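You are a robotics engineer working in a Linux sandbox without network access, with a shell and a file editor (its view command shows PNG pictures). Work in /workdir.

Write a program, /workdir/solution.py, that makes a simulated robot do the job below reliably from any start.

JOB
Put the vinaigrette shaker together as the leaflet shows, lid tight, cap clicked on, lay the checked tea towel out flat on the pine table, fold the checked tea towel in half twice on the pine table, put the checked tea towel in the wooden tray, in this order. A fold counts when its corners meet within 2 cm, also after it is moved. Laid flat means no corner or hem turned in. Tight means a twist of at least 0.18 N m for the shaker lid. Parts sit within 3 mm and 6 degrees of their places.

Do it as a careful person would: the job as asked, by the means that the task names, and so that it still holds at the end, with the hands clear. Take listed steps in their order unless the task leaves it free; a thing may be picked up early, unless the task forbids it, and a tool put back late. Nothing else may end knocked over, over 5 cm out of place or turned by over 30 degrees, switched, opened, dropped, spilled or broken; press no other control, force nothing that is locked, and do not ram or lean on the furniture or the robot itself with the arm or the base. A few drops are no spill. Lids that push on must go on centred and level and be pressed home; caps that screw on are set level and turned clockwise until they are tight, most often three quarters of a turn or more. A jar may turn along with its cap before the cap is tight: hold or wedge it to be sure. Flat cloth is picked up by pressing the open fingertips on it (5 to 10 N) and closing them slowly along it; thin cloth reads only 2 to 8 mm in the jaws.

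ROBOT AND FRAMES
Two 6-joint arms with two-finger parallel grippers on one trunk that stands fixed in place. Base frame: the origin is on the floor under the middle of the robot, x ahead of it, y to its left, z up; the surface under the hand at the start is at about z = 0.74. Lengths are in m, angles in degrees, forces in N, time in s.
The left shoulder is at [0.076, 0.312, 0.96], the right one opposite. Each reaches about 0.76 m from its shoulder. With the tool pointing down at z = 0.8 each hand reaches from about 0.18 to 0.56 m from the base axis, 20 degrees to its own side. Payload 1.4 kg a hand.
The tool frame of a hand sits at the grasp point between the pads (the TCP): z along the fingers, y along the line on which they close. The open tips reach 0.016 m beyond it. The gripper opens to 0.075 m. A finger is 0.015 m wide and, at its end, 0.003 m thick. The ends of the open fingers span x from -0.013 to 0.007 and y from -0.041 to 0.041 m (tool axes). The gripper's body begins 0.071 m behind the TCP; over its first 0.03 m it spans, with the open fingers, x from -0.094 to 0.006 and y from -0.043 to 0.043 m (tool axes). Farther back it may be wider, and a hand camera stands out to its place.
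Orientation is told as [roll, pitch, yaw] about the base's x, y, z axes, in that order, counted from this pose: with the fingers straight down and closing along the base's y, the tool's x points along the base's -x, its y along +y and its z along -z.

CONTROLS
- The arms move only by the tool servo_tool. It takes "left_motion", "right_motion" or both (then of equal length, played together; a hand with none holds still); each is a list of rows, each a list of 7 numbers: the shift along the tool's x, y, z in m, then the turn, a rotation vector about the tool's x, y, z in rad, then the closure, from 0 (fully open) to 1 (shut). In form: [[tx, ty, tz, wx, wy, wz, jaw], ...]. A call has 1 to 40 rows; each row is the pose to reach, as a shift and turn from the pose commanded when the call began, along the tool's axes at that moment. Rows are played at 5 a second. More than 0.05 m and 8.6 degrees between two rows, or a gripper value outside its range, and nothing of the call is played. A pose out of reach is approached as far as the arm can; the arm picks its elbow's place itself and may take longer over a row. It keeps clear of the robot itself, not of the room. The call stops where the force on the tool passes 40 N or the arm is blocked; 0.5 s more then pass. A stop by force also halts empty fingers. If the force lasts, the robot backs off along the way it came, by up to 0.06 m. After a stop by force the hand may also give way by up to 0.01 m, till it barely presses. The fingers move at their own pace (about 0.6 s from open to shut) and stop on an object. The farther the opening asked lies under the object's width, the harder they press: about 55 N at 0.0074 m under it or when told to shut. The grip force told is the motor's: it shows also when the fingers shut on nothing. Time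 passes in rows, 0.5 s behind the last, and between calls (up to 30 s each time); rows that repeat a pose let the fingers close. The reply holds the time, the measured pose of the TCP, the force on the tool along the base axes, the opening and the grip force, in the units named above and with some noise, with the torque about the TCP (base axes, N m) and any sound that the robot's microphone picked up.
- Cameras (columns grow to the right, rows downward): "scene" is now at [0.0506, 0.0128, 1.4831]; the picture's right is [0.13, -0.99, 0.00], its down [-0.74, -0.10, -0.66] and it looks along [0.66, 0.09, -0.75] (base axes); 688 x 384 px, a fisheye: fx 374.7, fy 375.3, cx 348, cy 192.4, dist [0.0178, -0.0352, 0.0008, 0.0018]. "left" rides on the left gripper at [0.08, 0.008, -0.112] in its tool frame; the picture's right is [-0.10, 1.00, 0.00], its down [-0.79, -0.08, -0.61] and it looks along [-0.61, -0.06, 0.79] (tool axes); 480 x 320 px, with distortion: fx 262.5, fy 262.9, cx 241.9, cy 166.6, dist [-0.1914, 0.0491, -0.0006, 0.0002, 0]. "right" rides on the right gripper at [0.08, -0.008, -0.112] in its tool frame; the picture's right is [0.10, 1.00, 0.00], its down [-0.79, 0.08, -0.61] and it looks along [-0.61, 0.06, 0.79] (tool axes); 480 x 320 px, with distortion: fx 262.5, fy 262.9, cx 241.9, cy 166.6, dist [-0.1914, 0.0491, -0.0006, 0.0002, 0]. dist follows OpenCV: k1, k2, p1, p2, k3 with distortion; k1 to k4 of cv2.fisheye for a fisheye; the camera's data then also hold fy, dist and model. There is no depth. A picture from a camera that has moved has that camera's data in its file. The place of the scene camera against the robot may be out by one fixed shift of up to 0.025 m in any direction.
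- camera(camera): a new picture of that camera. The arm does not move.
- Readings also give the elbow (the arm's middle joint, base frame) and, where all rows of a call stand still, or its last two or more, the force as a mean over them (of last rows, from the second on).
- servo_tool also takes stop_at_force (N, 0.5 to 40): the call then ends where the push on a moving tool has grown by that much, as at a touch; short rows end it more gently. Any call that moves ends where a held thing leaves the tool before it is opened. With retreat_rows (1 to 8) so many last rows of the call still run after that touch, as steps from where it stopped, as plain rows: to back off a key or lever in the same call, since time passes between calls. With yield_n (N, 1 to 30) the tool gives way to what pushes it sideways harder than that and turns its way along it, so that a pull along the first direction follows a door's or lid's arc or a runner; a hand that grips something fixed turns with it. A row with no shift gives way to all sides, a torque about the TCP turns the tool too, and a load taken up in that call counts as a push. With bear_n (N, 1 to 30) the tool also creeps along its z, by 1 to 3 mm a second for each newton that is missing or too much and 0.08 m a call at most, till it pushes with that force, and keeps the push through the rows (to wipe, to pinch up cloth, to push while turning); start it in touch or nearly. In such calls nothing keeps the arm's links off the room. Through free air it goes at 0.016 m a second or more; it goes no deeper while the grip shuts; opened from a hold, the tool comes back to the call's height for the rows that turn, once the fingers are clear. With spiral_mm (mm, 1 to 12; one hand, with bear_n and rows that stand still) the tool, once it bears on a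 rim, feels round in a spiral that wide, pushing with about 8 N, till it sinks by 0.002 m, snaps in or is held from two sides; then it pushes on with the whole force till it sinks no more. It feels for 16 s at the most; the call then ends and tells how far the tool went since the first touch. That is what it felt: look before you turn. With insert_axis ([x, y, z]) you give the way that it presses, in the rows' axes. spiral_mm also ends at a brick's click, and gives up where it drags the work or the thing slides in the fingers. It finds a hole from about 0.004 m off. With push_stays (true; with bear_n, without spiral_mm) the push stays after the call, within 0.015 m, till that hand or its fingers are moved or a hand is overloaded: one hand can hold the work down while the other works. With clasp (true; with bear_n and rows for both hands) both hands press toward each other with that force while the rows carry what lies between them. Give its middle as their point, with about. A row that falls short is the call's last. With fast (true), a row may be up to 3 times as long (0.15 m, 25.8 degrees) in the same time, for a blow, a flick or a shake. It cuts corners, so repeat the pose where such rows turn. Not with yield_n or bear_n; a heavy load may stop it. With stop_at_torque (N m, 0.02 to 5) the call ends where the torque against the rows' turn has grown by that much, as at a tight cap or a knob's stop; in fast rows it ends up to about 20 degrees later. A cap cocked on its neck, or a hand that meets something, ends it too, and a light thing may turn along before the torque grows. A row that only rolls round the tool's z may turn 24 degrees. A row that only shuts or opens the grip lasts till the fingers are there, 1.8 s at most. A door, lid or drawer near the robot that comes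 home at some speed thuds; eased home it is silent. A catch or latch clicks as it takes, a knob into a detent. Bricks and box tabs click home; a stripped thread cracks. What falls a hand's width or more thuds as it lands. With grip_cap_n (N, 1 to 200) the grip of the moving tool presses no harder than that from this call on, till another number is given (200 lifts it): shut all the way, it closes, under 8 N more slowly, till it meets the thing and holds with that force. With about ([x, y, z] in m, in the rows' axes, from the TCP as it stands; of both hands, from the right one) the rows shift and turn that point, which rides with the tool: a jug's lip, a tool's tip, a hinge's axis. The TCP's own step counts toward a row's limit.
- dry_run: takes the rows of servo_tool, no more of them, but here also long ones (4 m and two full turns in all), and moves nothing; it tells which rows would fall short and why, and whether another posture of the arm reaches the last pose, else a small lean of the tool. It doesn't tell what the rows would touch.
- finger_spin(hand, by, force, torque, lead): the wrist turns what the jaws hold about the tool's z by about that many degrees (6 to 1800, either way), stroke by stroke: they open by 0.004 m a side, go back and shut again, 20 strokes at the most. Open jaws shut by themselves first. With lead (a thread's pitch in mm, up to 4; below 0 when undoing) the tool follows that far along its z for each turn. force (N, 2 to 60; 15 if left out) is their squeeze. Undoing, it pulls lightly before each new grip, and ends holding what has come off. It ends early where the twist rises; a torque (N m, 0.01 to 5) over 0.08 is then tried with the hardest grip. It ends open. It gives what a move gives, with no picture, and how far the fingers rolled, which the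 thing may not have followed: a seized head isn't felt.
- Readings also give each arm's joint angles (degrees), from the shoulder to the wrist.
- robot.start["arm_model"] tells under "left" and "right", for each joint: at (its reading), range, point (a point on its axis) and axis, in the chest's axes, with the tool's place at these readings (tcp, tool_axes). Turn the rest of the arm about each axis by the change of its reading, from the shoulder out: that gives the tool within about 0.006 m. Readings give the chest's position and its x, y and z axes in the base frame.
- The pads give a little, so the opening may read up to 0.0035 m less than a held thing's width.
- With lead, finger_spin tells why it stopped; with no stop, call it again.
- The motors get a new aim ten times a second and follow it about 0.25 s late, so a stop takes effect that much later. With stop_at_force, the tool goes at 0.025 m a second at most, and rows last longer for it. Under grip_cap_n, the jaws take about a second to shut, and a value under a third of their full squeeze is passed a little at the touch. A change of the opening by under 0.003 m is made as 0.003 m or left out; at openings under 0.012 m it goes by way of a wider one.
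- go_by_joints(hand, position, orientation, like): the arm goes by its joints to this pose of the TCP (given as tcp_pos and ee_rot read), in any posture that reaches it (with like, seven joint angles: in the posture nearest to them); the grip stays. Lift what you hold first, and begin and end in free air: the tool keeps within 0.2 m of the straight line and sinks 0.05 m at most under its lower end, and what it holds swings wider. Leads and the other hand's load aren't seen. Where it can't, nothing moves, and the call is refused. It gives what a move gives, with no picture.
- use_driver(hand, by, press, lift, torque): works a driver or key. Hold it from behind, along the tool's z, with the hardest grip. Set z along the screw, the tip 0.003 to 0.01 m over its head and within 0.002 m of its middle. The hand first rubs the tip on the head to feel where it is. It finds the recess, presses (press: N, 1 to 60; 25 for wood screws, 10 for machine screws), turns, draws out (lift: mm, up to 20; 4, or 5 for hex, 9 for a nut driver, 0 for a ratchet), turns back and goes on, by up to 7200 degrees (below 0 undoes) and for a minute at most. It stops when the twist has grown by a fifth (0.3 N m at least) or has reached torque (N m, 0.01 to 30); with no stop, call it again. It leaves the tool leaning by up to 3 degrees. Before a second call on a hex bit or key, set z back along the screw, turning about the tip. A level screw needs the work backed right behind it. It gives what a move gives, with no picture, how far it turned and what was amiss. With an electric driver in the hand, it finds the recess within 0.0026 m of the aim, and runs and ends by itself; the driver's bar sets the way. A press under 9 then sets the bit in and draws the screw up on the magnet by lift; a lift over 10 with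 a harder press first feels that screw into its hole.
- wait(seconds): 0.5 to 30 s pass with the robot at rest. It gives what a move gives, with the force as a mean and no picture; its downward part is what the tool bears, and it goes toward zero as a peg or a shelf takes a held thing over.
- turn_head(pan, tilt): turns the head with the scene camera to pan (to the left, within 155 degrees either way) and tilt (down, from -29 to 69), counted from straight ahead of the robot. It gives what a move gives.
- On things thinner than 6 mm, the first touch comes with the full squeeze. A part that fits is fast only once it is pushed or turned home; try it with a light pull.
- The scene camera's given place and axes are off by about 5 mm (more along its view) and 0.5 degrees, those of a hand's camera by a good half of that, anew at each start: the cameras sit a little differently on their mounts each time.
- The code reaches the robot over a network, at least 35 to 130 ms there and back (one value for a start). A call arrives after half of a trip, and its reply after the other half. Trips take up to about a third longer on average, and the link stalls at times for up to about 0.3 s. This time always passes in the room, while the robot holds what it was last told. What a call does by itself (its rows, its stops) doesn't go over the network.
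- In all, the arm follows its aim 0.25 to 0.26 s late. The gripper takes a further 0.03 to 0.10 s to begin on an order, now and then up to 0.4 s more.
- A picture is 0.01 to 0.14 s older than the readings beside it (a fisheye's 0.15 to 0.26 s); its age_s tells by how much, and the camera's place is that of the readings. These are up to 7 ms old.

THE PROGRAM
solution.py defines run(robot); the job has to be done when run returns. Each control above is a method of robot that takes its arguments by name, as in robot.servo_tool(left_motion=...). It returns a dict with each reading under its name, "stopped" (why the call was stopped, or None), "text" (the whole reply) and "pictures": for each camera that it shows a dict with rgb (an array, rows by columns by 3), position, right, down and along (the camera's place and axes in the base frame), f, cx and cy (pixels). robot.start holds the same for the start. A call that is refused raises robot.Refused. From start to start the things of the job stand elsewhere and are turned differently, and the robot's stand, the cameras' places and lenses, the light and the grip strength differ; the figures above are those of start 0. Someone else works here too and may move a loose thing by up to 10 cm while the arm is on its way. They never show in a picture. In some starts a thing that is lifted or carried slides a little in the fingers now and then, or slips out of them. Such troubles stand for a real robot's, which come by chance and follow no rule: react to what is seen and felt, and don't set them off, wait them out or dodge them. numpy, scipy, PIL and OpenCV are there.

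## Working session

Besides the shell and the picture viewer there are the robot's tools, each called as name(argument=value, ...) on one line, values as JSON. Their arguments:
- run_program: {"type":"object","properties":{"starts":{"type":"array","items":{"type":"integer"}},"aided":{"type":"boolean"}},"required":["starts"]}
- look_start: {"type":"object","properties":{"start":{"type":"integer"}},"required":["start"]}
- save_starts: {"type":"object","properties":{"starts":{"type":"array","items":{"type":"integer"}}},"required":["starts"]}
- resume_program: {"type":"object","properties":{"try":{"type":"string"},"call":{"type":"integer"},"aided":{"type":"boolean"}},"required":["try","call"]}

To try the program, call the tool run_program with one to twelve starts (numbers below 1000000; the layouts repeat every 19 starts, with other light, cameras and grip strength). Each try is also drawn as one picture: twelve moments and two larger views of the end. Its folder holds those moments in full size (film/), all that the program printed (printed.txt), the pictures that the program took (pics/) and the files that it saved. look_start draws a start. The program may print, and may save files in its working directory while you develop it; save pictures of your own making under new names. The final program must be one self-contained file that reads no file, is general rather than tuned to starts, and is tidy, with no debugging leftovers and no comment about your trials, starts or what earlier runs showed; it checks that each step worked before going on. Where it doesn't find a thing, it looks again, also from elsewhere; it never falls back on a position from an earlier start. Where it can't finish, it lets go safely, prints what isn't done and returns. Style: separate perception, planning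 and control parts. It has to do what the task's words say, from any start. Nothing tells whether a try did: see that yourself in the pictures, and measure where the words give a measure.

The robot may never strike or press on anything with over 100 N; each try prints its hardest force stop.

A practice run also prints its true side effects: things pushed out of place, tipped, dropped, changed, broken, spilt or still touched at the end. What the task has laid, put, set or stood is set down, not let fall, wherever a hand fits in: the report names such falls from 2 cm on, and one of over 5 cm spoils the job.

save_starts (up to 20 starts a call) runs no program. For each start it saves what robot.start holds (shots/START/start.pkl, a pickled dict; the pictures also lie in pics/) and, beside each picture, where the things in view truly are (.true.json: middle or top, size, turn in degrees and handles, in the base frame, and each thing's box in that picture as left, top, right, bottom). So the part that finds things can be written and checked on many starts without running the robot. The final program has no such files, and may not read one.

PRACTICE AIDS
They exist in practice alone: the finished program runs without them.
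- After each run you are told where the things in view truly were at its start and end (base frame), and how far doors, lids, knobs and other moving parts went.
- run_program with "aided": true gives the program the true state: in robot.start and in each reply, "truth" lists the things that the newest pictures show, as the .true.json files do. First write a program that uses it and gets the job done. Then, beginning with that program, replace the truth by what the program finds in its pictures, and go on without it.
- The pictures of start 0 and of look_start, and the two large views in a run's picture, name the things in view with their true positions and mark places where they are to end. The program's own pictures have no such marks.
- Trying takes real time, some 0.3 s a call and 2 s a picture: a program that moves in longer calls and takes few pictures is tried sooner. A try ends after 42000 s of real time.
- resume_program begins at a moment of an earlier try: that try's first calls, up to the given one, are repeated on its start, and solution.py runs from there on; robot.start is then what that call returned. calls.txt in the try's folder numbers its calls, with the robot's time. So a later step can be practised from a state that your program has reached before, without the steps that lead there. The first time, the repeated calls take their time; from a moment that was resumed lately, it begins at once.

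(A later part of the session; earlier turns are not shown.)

View /workdir/view/a.png

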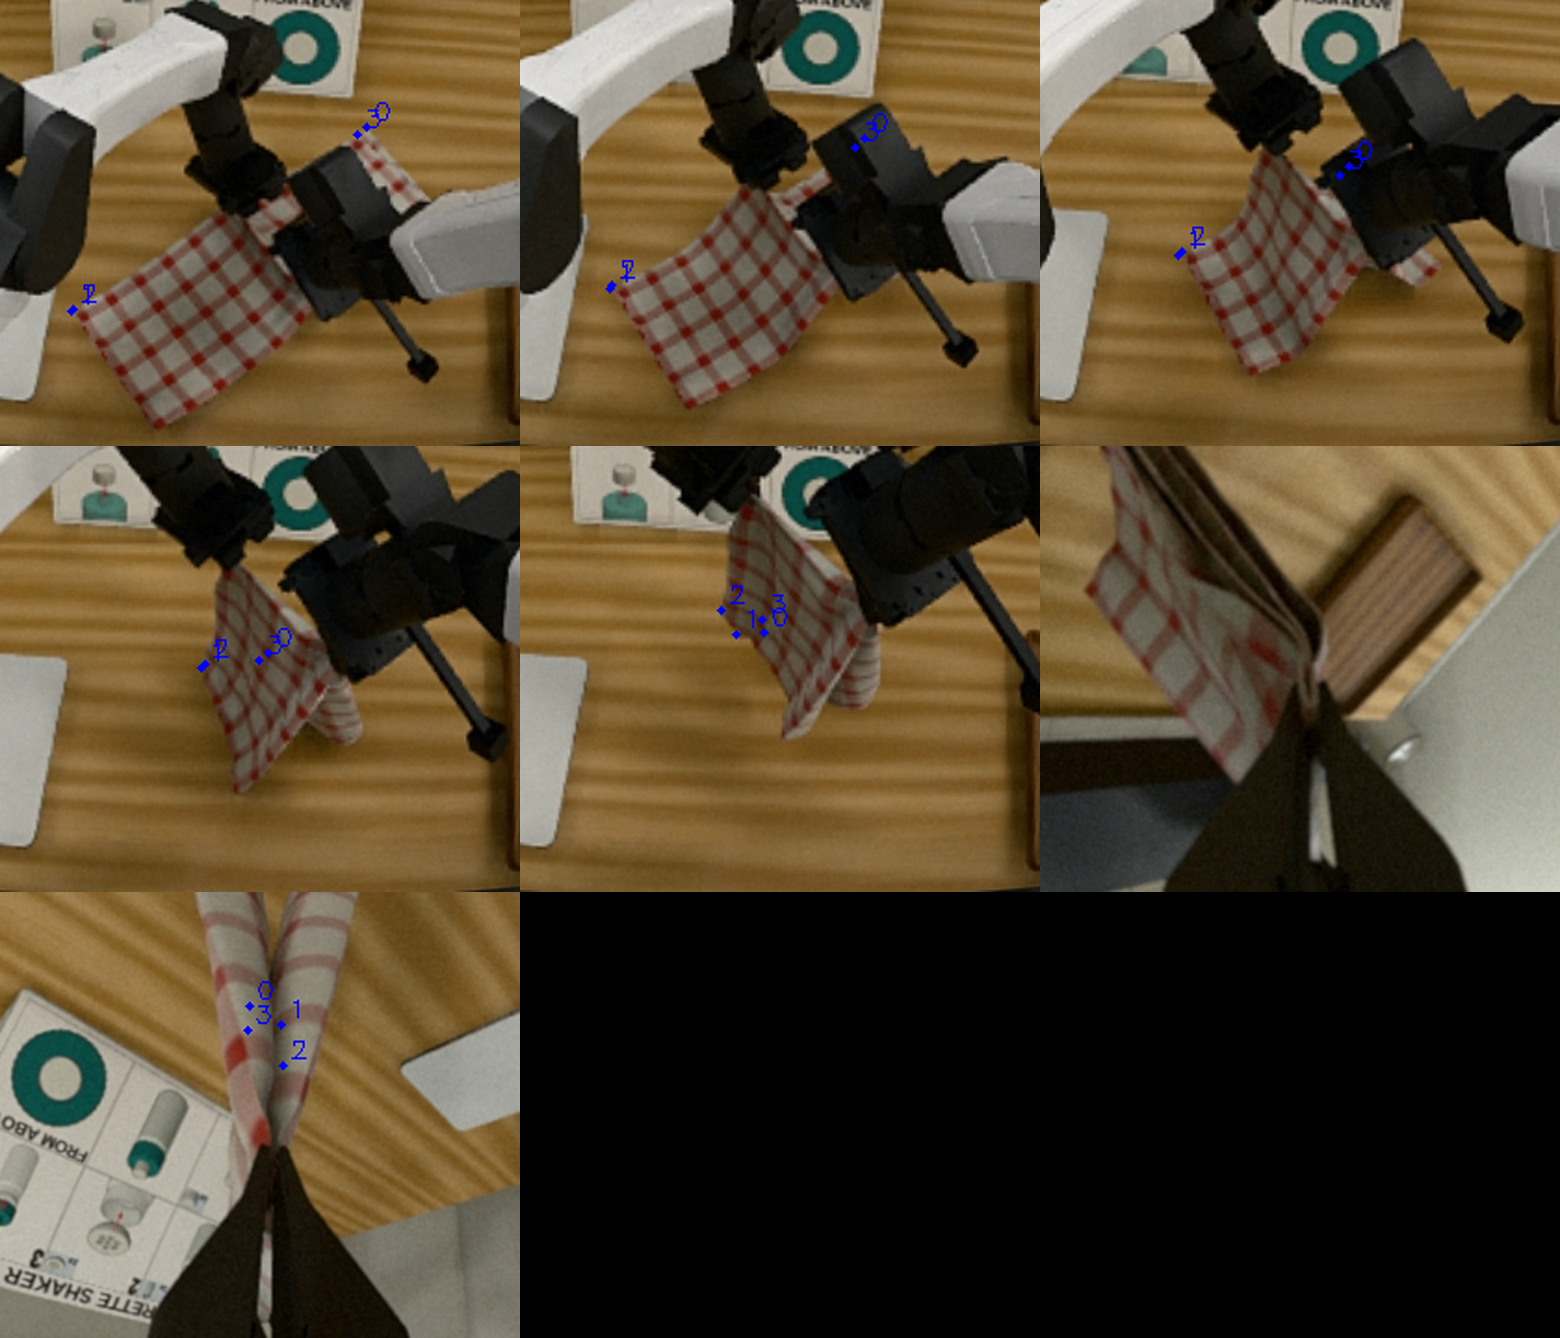

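```bash
cd /workdir/dev; sed -n '140,200p' src/30_planning.py; python3 - <<'E'
import re
s=open('/workdir/dev/xp.py').read()
# keep only the last definition of each function
parts=re.split(r'(?m)^(?=def )',s); last={}
for p in parts:
    m=re.match(r'def (\w+)',p)
    if m: last[m.group(1)]=p
keep='resume cp away sheet roll_of rolled lever plan_pair press level ridge2 lay2 foldM swivel'.split()
out=''.join(last[k] for k in keep).replace("    miss={a:pleat_miss(job,S,a,axis,gap) for a in spots}\n","")
open('/workdir/dev/xs.py','w').write(out)
E
cat >> xs.py <<'E'
def nose(job,arm,corner,yaws,inset,gap,force=7):
    rig=job.rig; pose=job.plan(arm,corner.tip+inset,yaws,gap); job.hover(arm,pose)
    seen,sides=job.glance(arm,corner.tip).corner_at(corner,0.025); trace('corner',arm.name,sides,mm(seen.tip-corner.tip),near_truth(seen.tip))
    pose=pose.shifted(seen.tip-corner.tip); up={arm:pose.raised(0.02)}
    rig.straight(up,pace=0.015,gap=gap); rig.settle(up,within=0.002,tries=3); press(job,{arm:pose},force); level(job,[arm],gap)
    job.work_jaws({arm:np.zeros(3)},0); rig.straight({arm:arm.pose.raised(0.008)},pace=0.01); job.holding.add(arm); spy('nose',arm); trace(arm.opening,round(yaw_of(arm.pose)),round(angle_between(arm.pose.R[:,2],-UP))); job.check_grips()
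def holdS(job,inset=0.024,gap=0.062):
    rig=job.rig; L,R=rig.arms; S=sheet(job); hem,end=S.corner(1,1),S.corner(-1,1); way=heading(S.yaw)
    nose(job,L,hem,[(0,S.yaw-135),(1,S.yaw-120)],hem.inward*inset,gap); stL=station_of(L)
    job.carry({L:[replace(stL,point=stL.point+vec(-0.005,0,0.04),lean=heading(S.yaw+195)*35)]},hold=0)
    nose(job,R,end,[(0,S.yaw+90)],way*0.008-heading(S.yaw+90)*0.016,0.05)
    cp(job,'held2',(S.yaw,S.size,list(job.sag.values()),stL.yaw,norm((stL.point-fingertips(R))[:2]),inset))
    return S.yaw,S.size,list(job.sag.values()),stL.yaw,norm((stL.point-fingertips(R))[:2]),inset
def layS(job,state,P=(0.30,0.0),psi=-30,more=0.01,floor=0.010,leans=(15,30),pull=2):
    rig=job.rig; L,R=rig.arms; yaw,(w,l),sag,yawL,span,inset=state; job.sag=dict(zip(rig.arms,sag)); job.holding=set(rig.arms); l*=0.985
    way,side=heading(psi),heading(psi+90); turn=psi+90-yaw; yaws={L:yawL+turn,R:station_of(R).yaw+turn}; drop=l-0.7*inset; P=vec(P,TABLE); lean=dict(zip(rig.arms,leans))
    st=lambda a,u,h,o=0: Station(P+o+way*u+side*a.side*span/2+UP*(h+job.sag[a]*(h<0.1)),yaws[a],-side*a.side*lean[a]); push={a:side*a.side*pull for a in rig.arms}
    mid=(fingertips(L)+fingertips(R))/2; s0={a:station_of(a) for a in rig.arms}; d=heading(yaw)
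    job.carry({a:[Station(at_height(mid,TABLE+h)+d*a.side*span/2-heading(yaw+90)*k,s0[a].yaw,-d*a.side*lean[a]) for k,h in ((0.01,0.07),(0.06,0.22),(0.1,0.38))]+[st(a,0.0,drop+0.04),st(a,-0.03,drop+0.03)] for a in rig.arms},hold=8,pace=0.022); spy('hang',None); trace(mm(norm(C()-fingertips(L))))
    apex=drop-l/2-more
    job.carry({a:[st(a,0.007,drop-0.014)]+[st(a,drop-draping(h,0.008)-0.01*h/drop,h) for h in np.linspace(drop-0.04,apex,7)] for a in rig.arms},pace=0.015); spy('apex',None); trace(*gaps())
    cloth=job.survey(); ends={a:cloth.corner_at(Corner(P+side*a.side*w*0.47,heading(psi-45*a.side)),0.06)[0] for a in rig.arms}; trace('ends',[(mm(e.tip),near_truth(e.tip)) for e in ends.values()])
    off={L:unit(way-side)*inset,R:way*0.016+side*0.008}
    def at(a,h): 
        pins={b:ends[b].tip+off[b] for b in rig.arms}; pins[R]=pins[L]+unit(pins[R]-pins[L])*min(span,norm(pins[R]-pins[L]))
        return replace(st(a,0,h),point=pins[a]+way*(draping(h,0.02)-draping(floor,0.02))+UP*(h+job.sag[a]))
    job.carry({a:[replace(st(a,l/2-0.03,apex)),at(a,0.16),at(a,0.11),at(a,0.07)] for a in rig.arms},pace=0.015,hold=3)
    for a in rig.arms:
        seen,n=job.glance(a,ends[a].tip).corner_at(ends[a],0.03); trace('under',a.name,n,mm(seen.tip-ends[a].tip),near_truth(seen.tip,0.05)); ends[a]=seen
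    job.carry({a:[at(a,0.04),at(a,0.02)] for a in rig.arms},pace=0.01); rig.settle({a:a.target for a in rig.arms},within=0.002,tries=2)
    job.carry({a:[at(a,floor)] for a in rig.arms},pace=0.005); spy('landed',L,R); trace(*gaps()); cp(job,'landed')
    job.release(L,R,gap=0.035); job.withdraw(); away(job,'fold2')
E
grep -n "fold1" ../runs/087_start62/trace.txt; ./mk.sh xs.py 087_start62 fold1 'layS(job,holdS(job))'; python3 fk.py 087_start62 fold1
```

```text
    """Poses from which the camera covers where the parts may be; `wide` gives other ones."""
    y = board.centre[1]
    if wide:
        places = [(0.3, y + 0.16, 1.0, 30), (0.48, y + 0.1, 0.97, -60), (0.5, y - 0.1, 0.97, 0),
                  (0.42, y - 0.27, 0.97, -30), (0.27, y - 0.25, 0.97, -100), (0.27, y - 0.05, 0.97, 60)]
    else:
        places = [(0.3, y + 0.05, 0.97, -60), (0.47, y, 0.96, -20), (0.45, y - 0.17, 0.96, -40), (0.3, y - 0.17, 0.97, 30)]
    return [reaching(arm, vec(point), yaw) for *point, yaw in places]


def close_viewpoints(arm, part, room):
    """Two poses from which the camera sees a part from close by and from different sides."""
    point = vec(np.clip(part.middle[0], 0.26, 0.5), part.middle[1], max(part.surface()[:, 2].max() + 0.07, 0.86))
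    poses = []
    for turn in (-45, 45):
        choices = [reaching(arm, point + UP * rise, arm.outward(point) + turn) for rise in (0, 0.04, 0.08)]
        poses.append(next((pose for pose in choices if room.clearance(pose, WIDEST) > 0.025), choices[-1]))
    return poses


@dataclass
class Grasp:
    """How a kind of part is taken: the TCP's height over its foot, and the squeeze."""
    height: float
    force: float


GRASPS = {BOTTLE: Grasp(0.105, 35), STRAINER: Grasp(0.0245, 20), LID: Grasp(0.02, 45), CAP: Grasp(0.02, 40),
          SHAKER: Grasp(LID_SEAT + 0.02, 45)}


def gap_for(kind):
    return min(2 * kind.radius + 0.022, WIDEST)


def awkwardness(arm, pose, room, gap, rise=0.04):
    """The cost of a pose that is come at from above; infinite where it can't be used."""
    poses = (pose, pose.raised(rise))
    margin = min(arm.margin(each) for each in poses)
    clearance = min(room.clearance(each, gap) for each in poses) if margin > 3 else 0
    if clearance < 0.005:
        return math.inf
    q = arm.joints_for(pose)
    spare = body_gap(arm, q)
    if spare < -0.004:
        return math.inf
    return 3 * max(1 - margin / 15, 0) + 4 * max(1 - clearance / 0.02, 0) + 6 * max(1 - spare / 0.03, 0) + abs(q[5]) / 120


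def best(options):
    """The choice of the cheapest (cost, choice), or None if none can be used."""
    cost, choice = min(options, key=lambda option: option[0], default=(math.inf, None))
    return choice if cost < math.inf else None


def spun(pose, angle):
    return Pose(pose.p, pose.R @ rotation(UP * angle))


def plan_grasp(arm, part, room):
    """The tool's pose for taking a part that stands or leans, or None."""
23:[418] fold1 c1-c0 [6, 498, 5] c2-c3 [12, 486, 0] c3-c0 [11, 6, 0] max 498 498 open 0.51 top 0.755
24:[418] checkpoint fold1
resume 087_start62 call 418Traceback (most recent call last):
  File "/workdir/dev/fk.py", line 7, in <module>
    import time; t0=time.time(); body(None); print(time.time()-t0,[l[10:] for l in sol_dev.LOG["lines"] if "carry" in l]); print("rows",rig.rows)
                                 ~~~~^^^^^^
  File "<string>", line 116, in body
  File "<string>", line 92, in holdS
  File "<string>", line 83, in nose
  File "/tmp/sol_dev.py", line 2351, in plan
    raise Trouble(f"the {arm.name} hand cannot get at the towel")
sol_dev.Trouble: the right hand cannot get at the towel
```

```bash
cd /workdir/dev; ls; ls src; wc -l src/*; cat xs.py
```

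```text
a.py
b.py
base0.py
base1.py
base2.py
build.py
c1.py
c2.py
c3.py
c4.py
c5.py
c6.py
cam.py
d1.py
d2.py
d3.py
d4.py
d5.py
d6.py
d7.py
d8.py
d9.py
data.py
dbg.py
dry.pkl
ed.py
env.py
err.pkl
err_005_start17.pkl
err_005_start3.pkl
fake.py
fk.py
kin.py
layouts.pkl
mk.sh
mont.py
o1.py
o2.py
o3.py
ortho.py
overviews.pkl
p0.py
p1.py
p10.py
p11.py
p12.py
p2.py
p3.py
p4.py
p5.py
p6.py
p7.py
p8.py
p9.py
pairs.pkl
q1.py
q2.py
q3.py
q4.py
q5.py
q6.py
r1.py
r2.py
s1.py
s2.py
src
src_bak_038
src_bak_064
src_bak_074
t.sh
t1.py
t2.py
t3.py
t4.py
t5.py
t6.py
t7.py
t8.py
t9.py
tr.sh
v1.py
v2.py
v3.py
v4.py
v5.py
v6.py
v7.py
v8.py
v9.py
w1.py
x1.py
x10.py
x11.py
x12.py
x13.py
x14.py
x15.py
x2.py
x3.py
x4.py
x5.py
x6.py
x7.py
x8.py
x9.py
xd.py
xf.py
xg.py
xh.py
xi.py
xj.py
xk.py
xl.py
xm.py
xn.py
xo.py
xp.py
xs.py
z.py
zz.sh
10_geometry.py
20_view.py
22_calibration.py
23_layout.py
24_parts.py
26_cloth.py
30_planning.py
32_cloth_planning.py
40_control.py
50_job.py
52_shaker.py
60_towel.py
   215 src/10_geometry.py
   256 src/20_view.py
   104 src/22_calibration.py
    69 src/23_layout.py
   364 src/24_parts.py
   201 src/26_cloth.py
   313 src/30_planning.py
   157 src/32_cloth_planning.py
   265 src/40_control.py
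    37 src/50_job.py
   343 src/52_shaker.py
   214 src/60_towel.py
  2538 total
def resume(robot):
    rig,(layout,parts,extra)=restore(robot,BLOB); job=Folder(rig,layout,parts.values()); job.parts=parts; job.extra=extra; return job
def cp(job,name,extra=None): checkpoint(name,job.rig,(job.layout,job.parts,extra))
def away(job,name):
    c=job.survey(); trace(name,*gaps(),level=0); cp(job,name); return c
def sheet(job,yaw=0):
    S=Sheet(job.survey(),yaw); trace('sheet',mm(S.size),round(S.yaw,1),mm(S.at(0,0))); return S
def roll_of(pose): return math.degrees(pose.R[2,1])
def rolled(pose,angle): return pose.turned(rotation(unit(np.cross(pose.R[:,1],UP))*angle),pose.to_base(TIPS))
def lever(arm):
    pose=arm.pose; return (arm.torque-np.cross(pose.R@TIPS,arm.force))@unit(np.cross(pose.R[:,1],UP))/max(arm.force[2],3)
def plan_pair(arms,spots,line,room,gap):
    options={}
    for arm,spot in spots.items():
        yaw=bearing(sum(spots.values())/2-spot); yaw=line+(0 if abs(wrap(yaw-line))<90 else 180)
        poses=[(pitch,tips_at(spot,tool_axes(yaw,pitch))) for pitch in range(-24,45,2)]
        options[arm]=[(cost,pose) for pitch,pose in poses if (cost:=0.3*awkwardness(arm,pose,room,gap)+(pitch/20)**4)<math.inf]
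    for picks in sorted(itertools.product(*options.values()),key=lambda picks:sum(c for c,_ in picks)):
        poses=dict(zip(options,(p for _,p in picks)))
        if arm_gap(arms,poses)>0.027: return poses
    raise Trouble('no room for both hands')
def press(job,poses,force):
    rig=job.rig; low={a:p.raised(0.004) for a,p in poses.items()}; pushes={a:0.0 for a in poses}
    rig.straight(low,pace=0.006,free=False)
    for _ in range(7):
        light=[a for a in poses if a.force[2]<force-2]
        if not light: break
        for a in light: pushes[a]+=min(force-a.force[2],4 if a.force[2]<3 else 7)
        rig.follow({a:[low[a]] for a in light},least=2,push={a:-UP*pushes[a] for a in light})
    for a,p in poses.items(): job.sag[a]=a.pose.p[2]-p.p[2]
    trace('pressed',[(mm(a.pose.p-p.p),round(a.force[2],1)) for a,p in poses.items()])
def level(job,arms,gap):
    bounds={a:[-math.inf,math.inf] for a in arms}; last={a:0 for a in arms}; log={a:[] for a in arms}
    for _ in range(9):
        goals={}
        for a in arms:
            lv,roll=lever(a),roll_of(a.pose); log[a].append((round(roll,2),mm(lv)))
            if abs(lv)<0.22*gap: continue
            way=np.sign(lv); bounds[a][int(lv<0)]=roll
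            step=np.clip((bounds[a][int(lv>0)]-roll)*way/2,0.2,0.8*min(abs(lv)/(gap/2),1)**2+0.1)+0.3*(way!=last[a]); last[a]=way
            goals[a]=rolled(a.target,way*step)
        if not goals: break
        job.rig.nudge(goals)
    for a in arms: trace('level',a.name,str(log[a]).replace('np.float64',''),round(a.force[2],1))
def ridge2(job,S,spots,axis,gap=0.056,force=9):
    rig=job.rig; way=heading(S.yaw+90*axis); poses=plan_pair(rig.arms,spots,bearing(way)+90,job.room,gap)
    rig.follow({a:[overhead(a,p),p.raised(0.065)] for a,p in poses.items()},gap=WIDEST,grip_cap_n=200)
    for a in poses:
        seen=S.seen_again(spots[a],job.glance(a,spots[a]))
        if seen is not None: poses[a]=poses[a].shifted(seen-spots[a])
    up={a:p.raised(0.02) for a,p in poses.items()}
    rig.straight(up,pace=0.015,gap=gap); rig.settle(up,within=0.002,tries=3)
    press(job,poses,force); level(job,list(poses),gap)
    job.work_jaws({a:np.zeros(3) for a in spots},0)
    rig.straight({a:a.pose.raised(0.006) for a in poses},pace=0.01)
    job.holding|=set(spots); trace([a.opening for a in spots]); job.check_grips()
def lay2(job,short,centre,way,turn=0,floor=0.008,back=10,taut=0.004,pull=4,slant=0.5,end=0.004,pace=0.012):
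    rig=job.rig; L,R=rig.arms; starts={a:station_of(a) for a in rig.arms}; d=at_height(starts[L].point-starts[R].point,0); half=rotation(UP*turn)@unit(d)*(norm(d)+taut)/2
    job.carry({a:[replace(s,point=at_height(s.point,TABLE+0.03)+unit(d)*a.side*taut/2)] for a,s in starts.items()},hold=0,pace=0.008,push={a:unit(d)*a.side*pull for a in rig.arms})
    top=short+0.03
    job.carry({a:[replace(s,point=at_height(s.point,TABLE+top)+unit(d)*a.side*taut/2)] for a,s in starts.items()},hold=0,push={a:a.load for a in rig.arms})
    st=lambda a,ahead,h,b=0: Station(vec(centre,TABLE)+half*a.side+way*ahead+UP*(h+job.sag[a]),starts[a].yaw+turn,rotation(UP*turn)@starts[a].lean-way*b)
    push={a:unit(half)*a.side*pull for a in rig.arms}
    job.carry({a:[st(a,-0.03*slant,top)] for a in rig.arms},hold=8,push=push); spy('hang',L,R); trace([mm(fingertips(a)-(0,0,TABLE)-UP*job.sag[a]) for a in rig.arms])
    way_=[(0.014*slant,short-0.014)]+[(short+end-draping(h,0.006)-0.012*h/short,h) for h in np.arange(short-0.04,0.025,-0.025)]+[(short+end,floor)]
    job.carry({a:[st(a,x,h,back*(1-h/short)) for x,h in way_] for a in rig.arms},pace=pace,push=push); spy('landed',L,R); trace(*gaps())
    rig.relax(L,R); job.release(L,R); job.withdraw()
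def foldM(job,d=0.006,inset=0.012,centre=(0.40,-0.05),yaw=20,gap=0.056,force=9,**o):
    L,R=job.rig.arms; S=sheet(job); w,l=S.size
    ridge2(job,S,{L:S.at(d,l/2-inset),R:S.at(d,-l/2+inset)},0,gap,force)
    cp(job,'held1',(0.14,S.yaw,list(job.sag.values())))
    lay2(job,0.485*w-0.028,vec(centre)+0.08*heading(yaw)[:2],heading(180+yaw),yaw-S.yaw,**o); away(job,'fold1')
def swivel(job,S,centre,yaw,reach=0.13,force=8,pull=2.5,ahead=1.5):
    rig=job.rig; poses={a:job.plan(a,S.at(0,reach*a.side),[(0,S.yaw)],0.05) for a in rig.arms}
    rig.follow({a:[overhead(a,p),p.raised(0.02)] for a,p in poses.items()},gap=0.05,hold=0); press(job,poses,force); c=S.at(0,0)
    st={a:station_of(a) for a in rig.arms}; line=lambda: fingertips(rig.left)-fingertips(rig.right); d0=line()
    for k in (0.33,0.67,1):
        turn=rotation(UP*(yaw-S.yaw)*k); goals={a:Station(c+turn@(s.point-c)+(vec(centre,TABLE)-c)*k,s.yaw+(yaw-S.yaw)*k,s.lean) for a,s in st.items()}
        job.carry({a:[g] for a,g in goals.items()},pace=0.012,push={a:UP*(a.load[2]-np.clip(force-a.force[2],-2,4))+ahead*unit(at_height(goals[a].point-fingertips(a),0))+pull*unit(at_height(goals[a].point-vec(centre,0),0)) for a in poses},free=False)
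        trace([np.round(a.force,1) for a in poses],mm(norm(line())-norm(d0)),round(bearing(line())-bearing(d0),1))
    job.carry({a:[replace(station_of(a),point=at_height(station_of(a).point,0.81))] for a in poses},pace=0.015,hold=0,push={a:at_height(a.load,0) for a in poses}); job.withdraw()
def nose(job,arm,corner,yaws,inset,gap,force=7):
    rig=job.rig; pose=job.plan(arm,corner.tip+inset,yaws,gap); job.hover(arm,pose)
    seen,sides=job.glance(arm,corner.tip).corner_at(corner,0.025); trace('corner',arm.name,sides,mm(seen.tip-corner.tip),near_truth(seen.tip))
    pose=pose.shifted(seen.tip-corner.tip); up={arm:pose.raised(0.02)}
    rig.straight(up,pace=0.015,gap=gap); rig.settle(up,within=0.002,tries=3); press(job,{arm:pose},force); level(job,[arm],gap)
    job.work_jaws({arm:np.zeros(3)},0); rig.straight({arm:arm.pose.raised(0.008)},pace=0.01); job.holding.add(arm); spy('nose',arm); trace(arm.opening,round(yaw_of(arm.pose)),round(angle_between(arm.pose.R[:,2],-UP))); job.check_grips()
def holdS(job,inset=0.024,gap=0.062):
    rig=job.rig; L,R=rig.arms; S=sheet(job); hem,end=S.corner(1,1),S.corner(-1,1); way=heading(S.yaw)
    nose(job,L,hem,[(0,S.yaw-135),(1,S.yaw-120)],hem.inward*inset,gap); stL=station_of(L)
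    job.carry({L:[replace(stL,point=stL.point+vec(-0.005,0,0.04),lean=heading(S.yaw+195)*35)]},hold=0)
    nose(job,R,end,[(0,S.yaw+90)],way*0.008-heading(S.yaw+90)*0.016,0.05)
    cp(job,'held2',(S.yaw,S.size,list(job.sag.values()),stL.yaw,norm((stL.point-fingertips(R))[:2]),inset))
    return S.yaw,S.size,list(job.sag.values()),stL.yaw,norm((stL.point-fingertips(R))[:2]),inset
def layS(job,state,P=(0.30,0.0),psi=-30,more=0.01,floor=0.010,leans=(15,30),pull=2):
    rig=job.rig; L,R=rig.arms; yaw,(w,l),sag,yawL,span,inset=state; job.sag=dict(zip(rig.arms,sag)); job.holding=set(rig.arms); l*=0.985
    way,side=heading(psi),heading(psi+90); turn=psi+90-yaw; yaws={L:yawL+turn,R:station_of(R).yaw+turn}; drop=l-0.7*inset; P=vec(P,TABLE); lean=dict(zip(rig.arms,leans))
    st=lambda a,u,h,o=0: Station(P+o+way*u+side*a.side*span/2+UP*(h+job.sag[a]*(h<0.1)),yaws[a],-side*a.side*lean[a]); push={a:side*a.side*pull for a in rig.arms}
    mid=(fingertips(L)+fingertips(R))/2; s0={a:station_of(a) for a in rig.arms}; d=heading(yaw)
    job.carry({a:[Station(at_height(mid,TABLE+h)+d*a.side*span/2-heading(yaw+90)*k,s0[a].yaw,-d*a.side*lean[a]) for k,h in ((0.01,0.07),(0.06,0.22),(0.1,0.38))]+[st(a,0.0,drop+0.04),st(a,-0.03,drop+0.03)] for a in rig.arms},hold=8,pace=0.022); spy('hang',None); trace(mm(norm(C()-fingertips(L))))
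    apex=drop-l/2-more
    job.carry({a:[st(a,0.007,drop-0.014)]+[st(a,drop-draping(h,0.008)-0.01*h/drop,h) for h in np.linspace(drop-0.04,apex,7)] for a in rig.arms},pace=0.015); spy('apex',None); trace(*gaps())
    cloth=job.survey(); ends={a:cloth.corner_at(Corner(P+side*a.side*w*0.47,heading(psi-45*a.side)),0.06)[0] for a in rig.arms}; trace('ends',[(mm(e.tip),near_truth(e.tip)) for e in ends.values()])
    off={L:unit(way-side)*inset,R:way*0.016+side*0.008}
    def at(a,h): 
        pins={b:ends[b].tip+off[b] for b in rig.arms}; pins[R]=pins[L]+unit(pins[R]-pins[L])*min(span,norm(pins[R]-pins[L]))
        return replace(st(a,0,h),point=pins[a]+way*(draping(h,0.02)-draping(floor,0.02))+UP*(h+job.sag[a]))
    job.carry({a:[replace(st(a,l/2-0.03,apex)),at(a,0.16),at(a,0.11),at(a,0.07)] for a in rig.arms},pace=0.015,hold=3)
    for a in rig.arms:
        seen,n=job.glance(a,ends[a].tip).corner_at(ends[a],0.03); trace('under',a.name,n,mm(seen.tip-ends[a].tip),near_truth(seen.tip,0.05)); ends[a]=seen
    job.carry({a:[at(a,0.04),at(a,0.02)] for a in rig.arms},pace=0.01); rig.settle({a:a.target for a in rig.arms},within=0.002,tries=2)
    job.carry({a:[at(a,floor)] for a in rig.arms},pace=0.005); spy('landed',L,R); trace(*gaps()); cp(job,'landed')
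    job.release(L,R,gap=0.035); job.withdraw(); away(job,'fold2')
```

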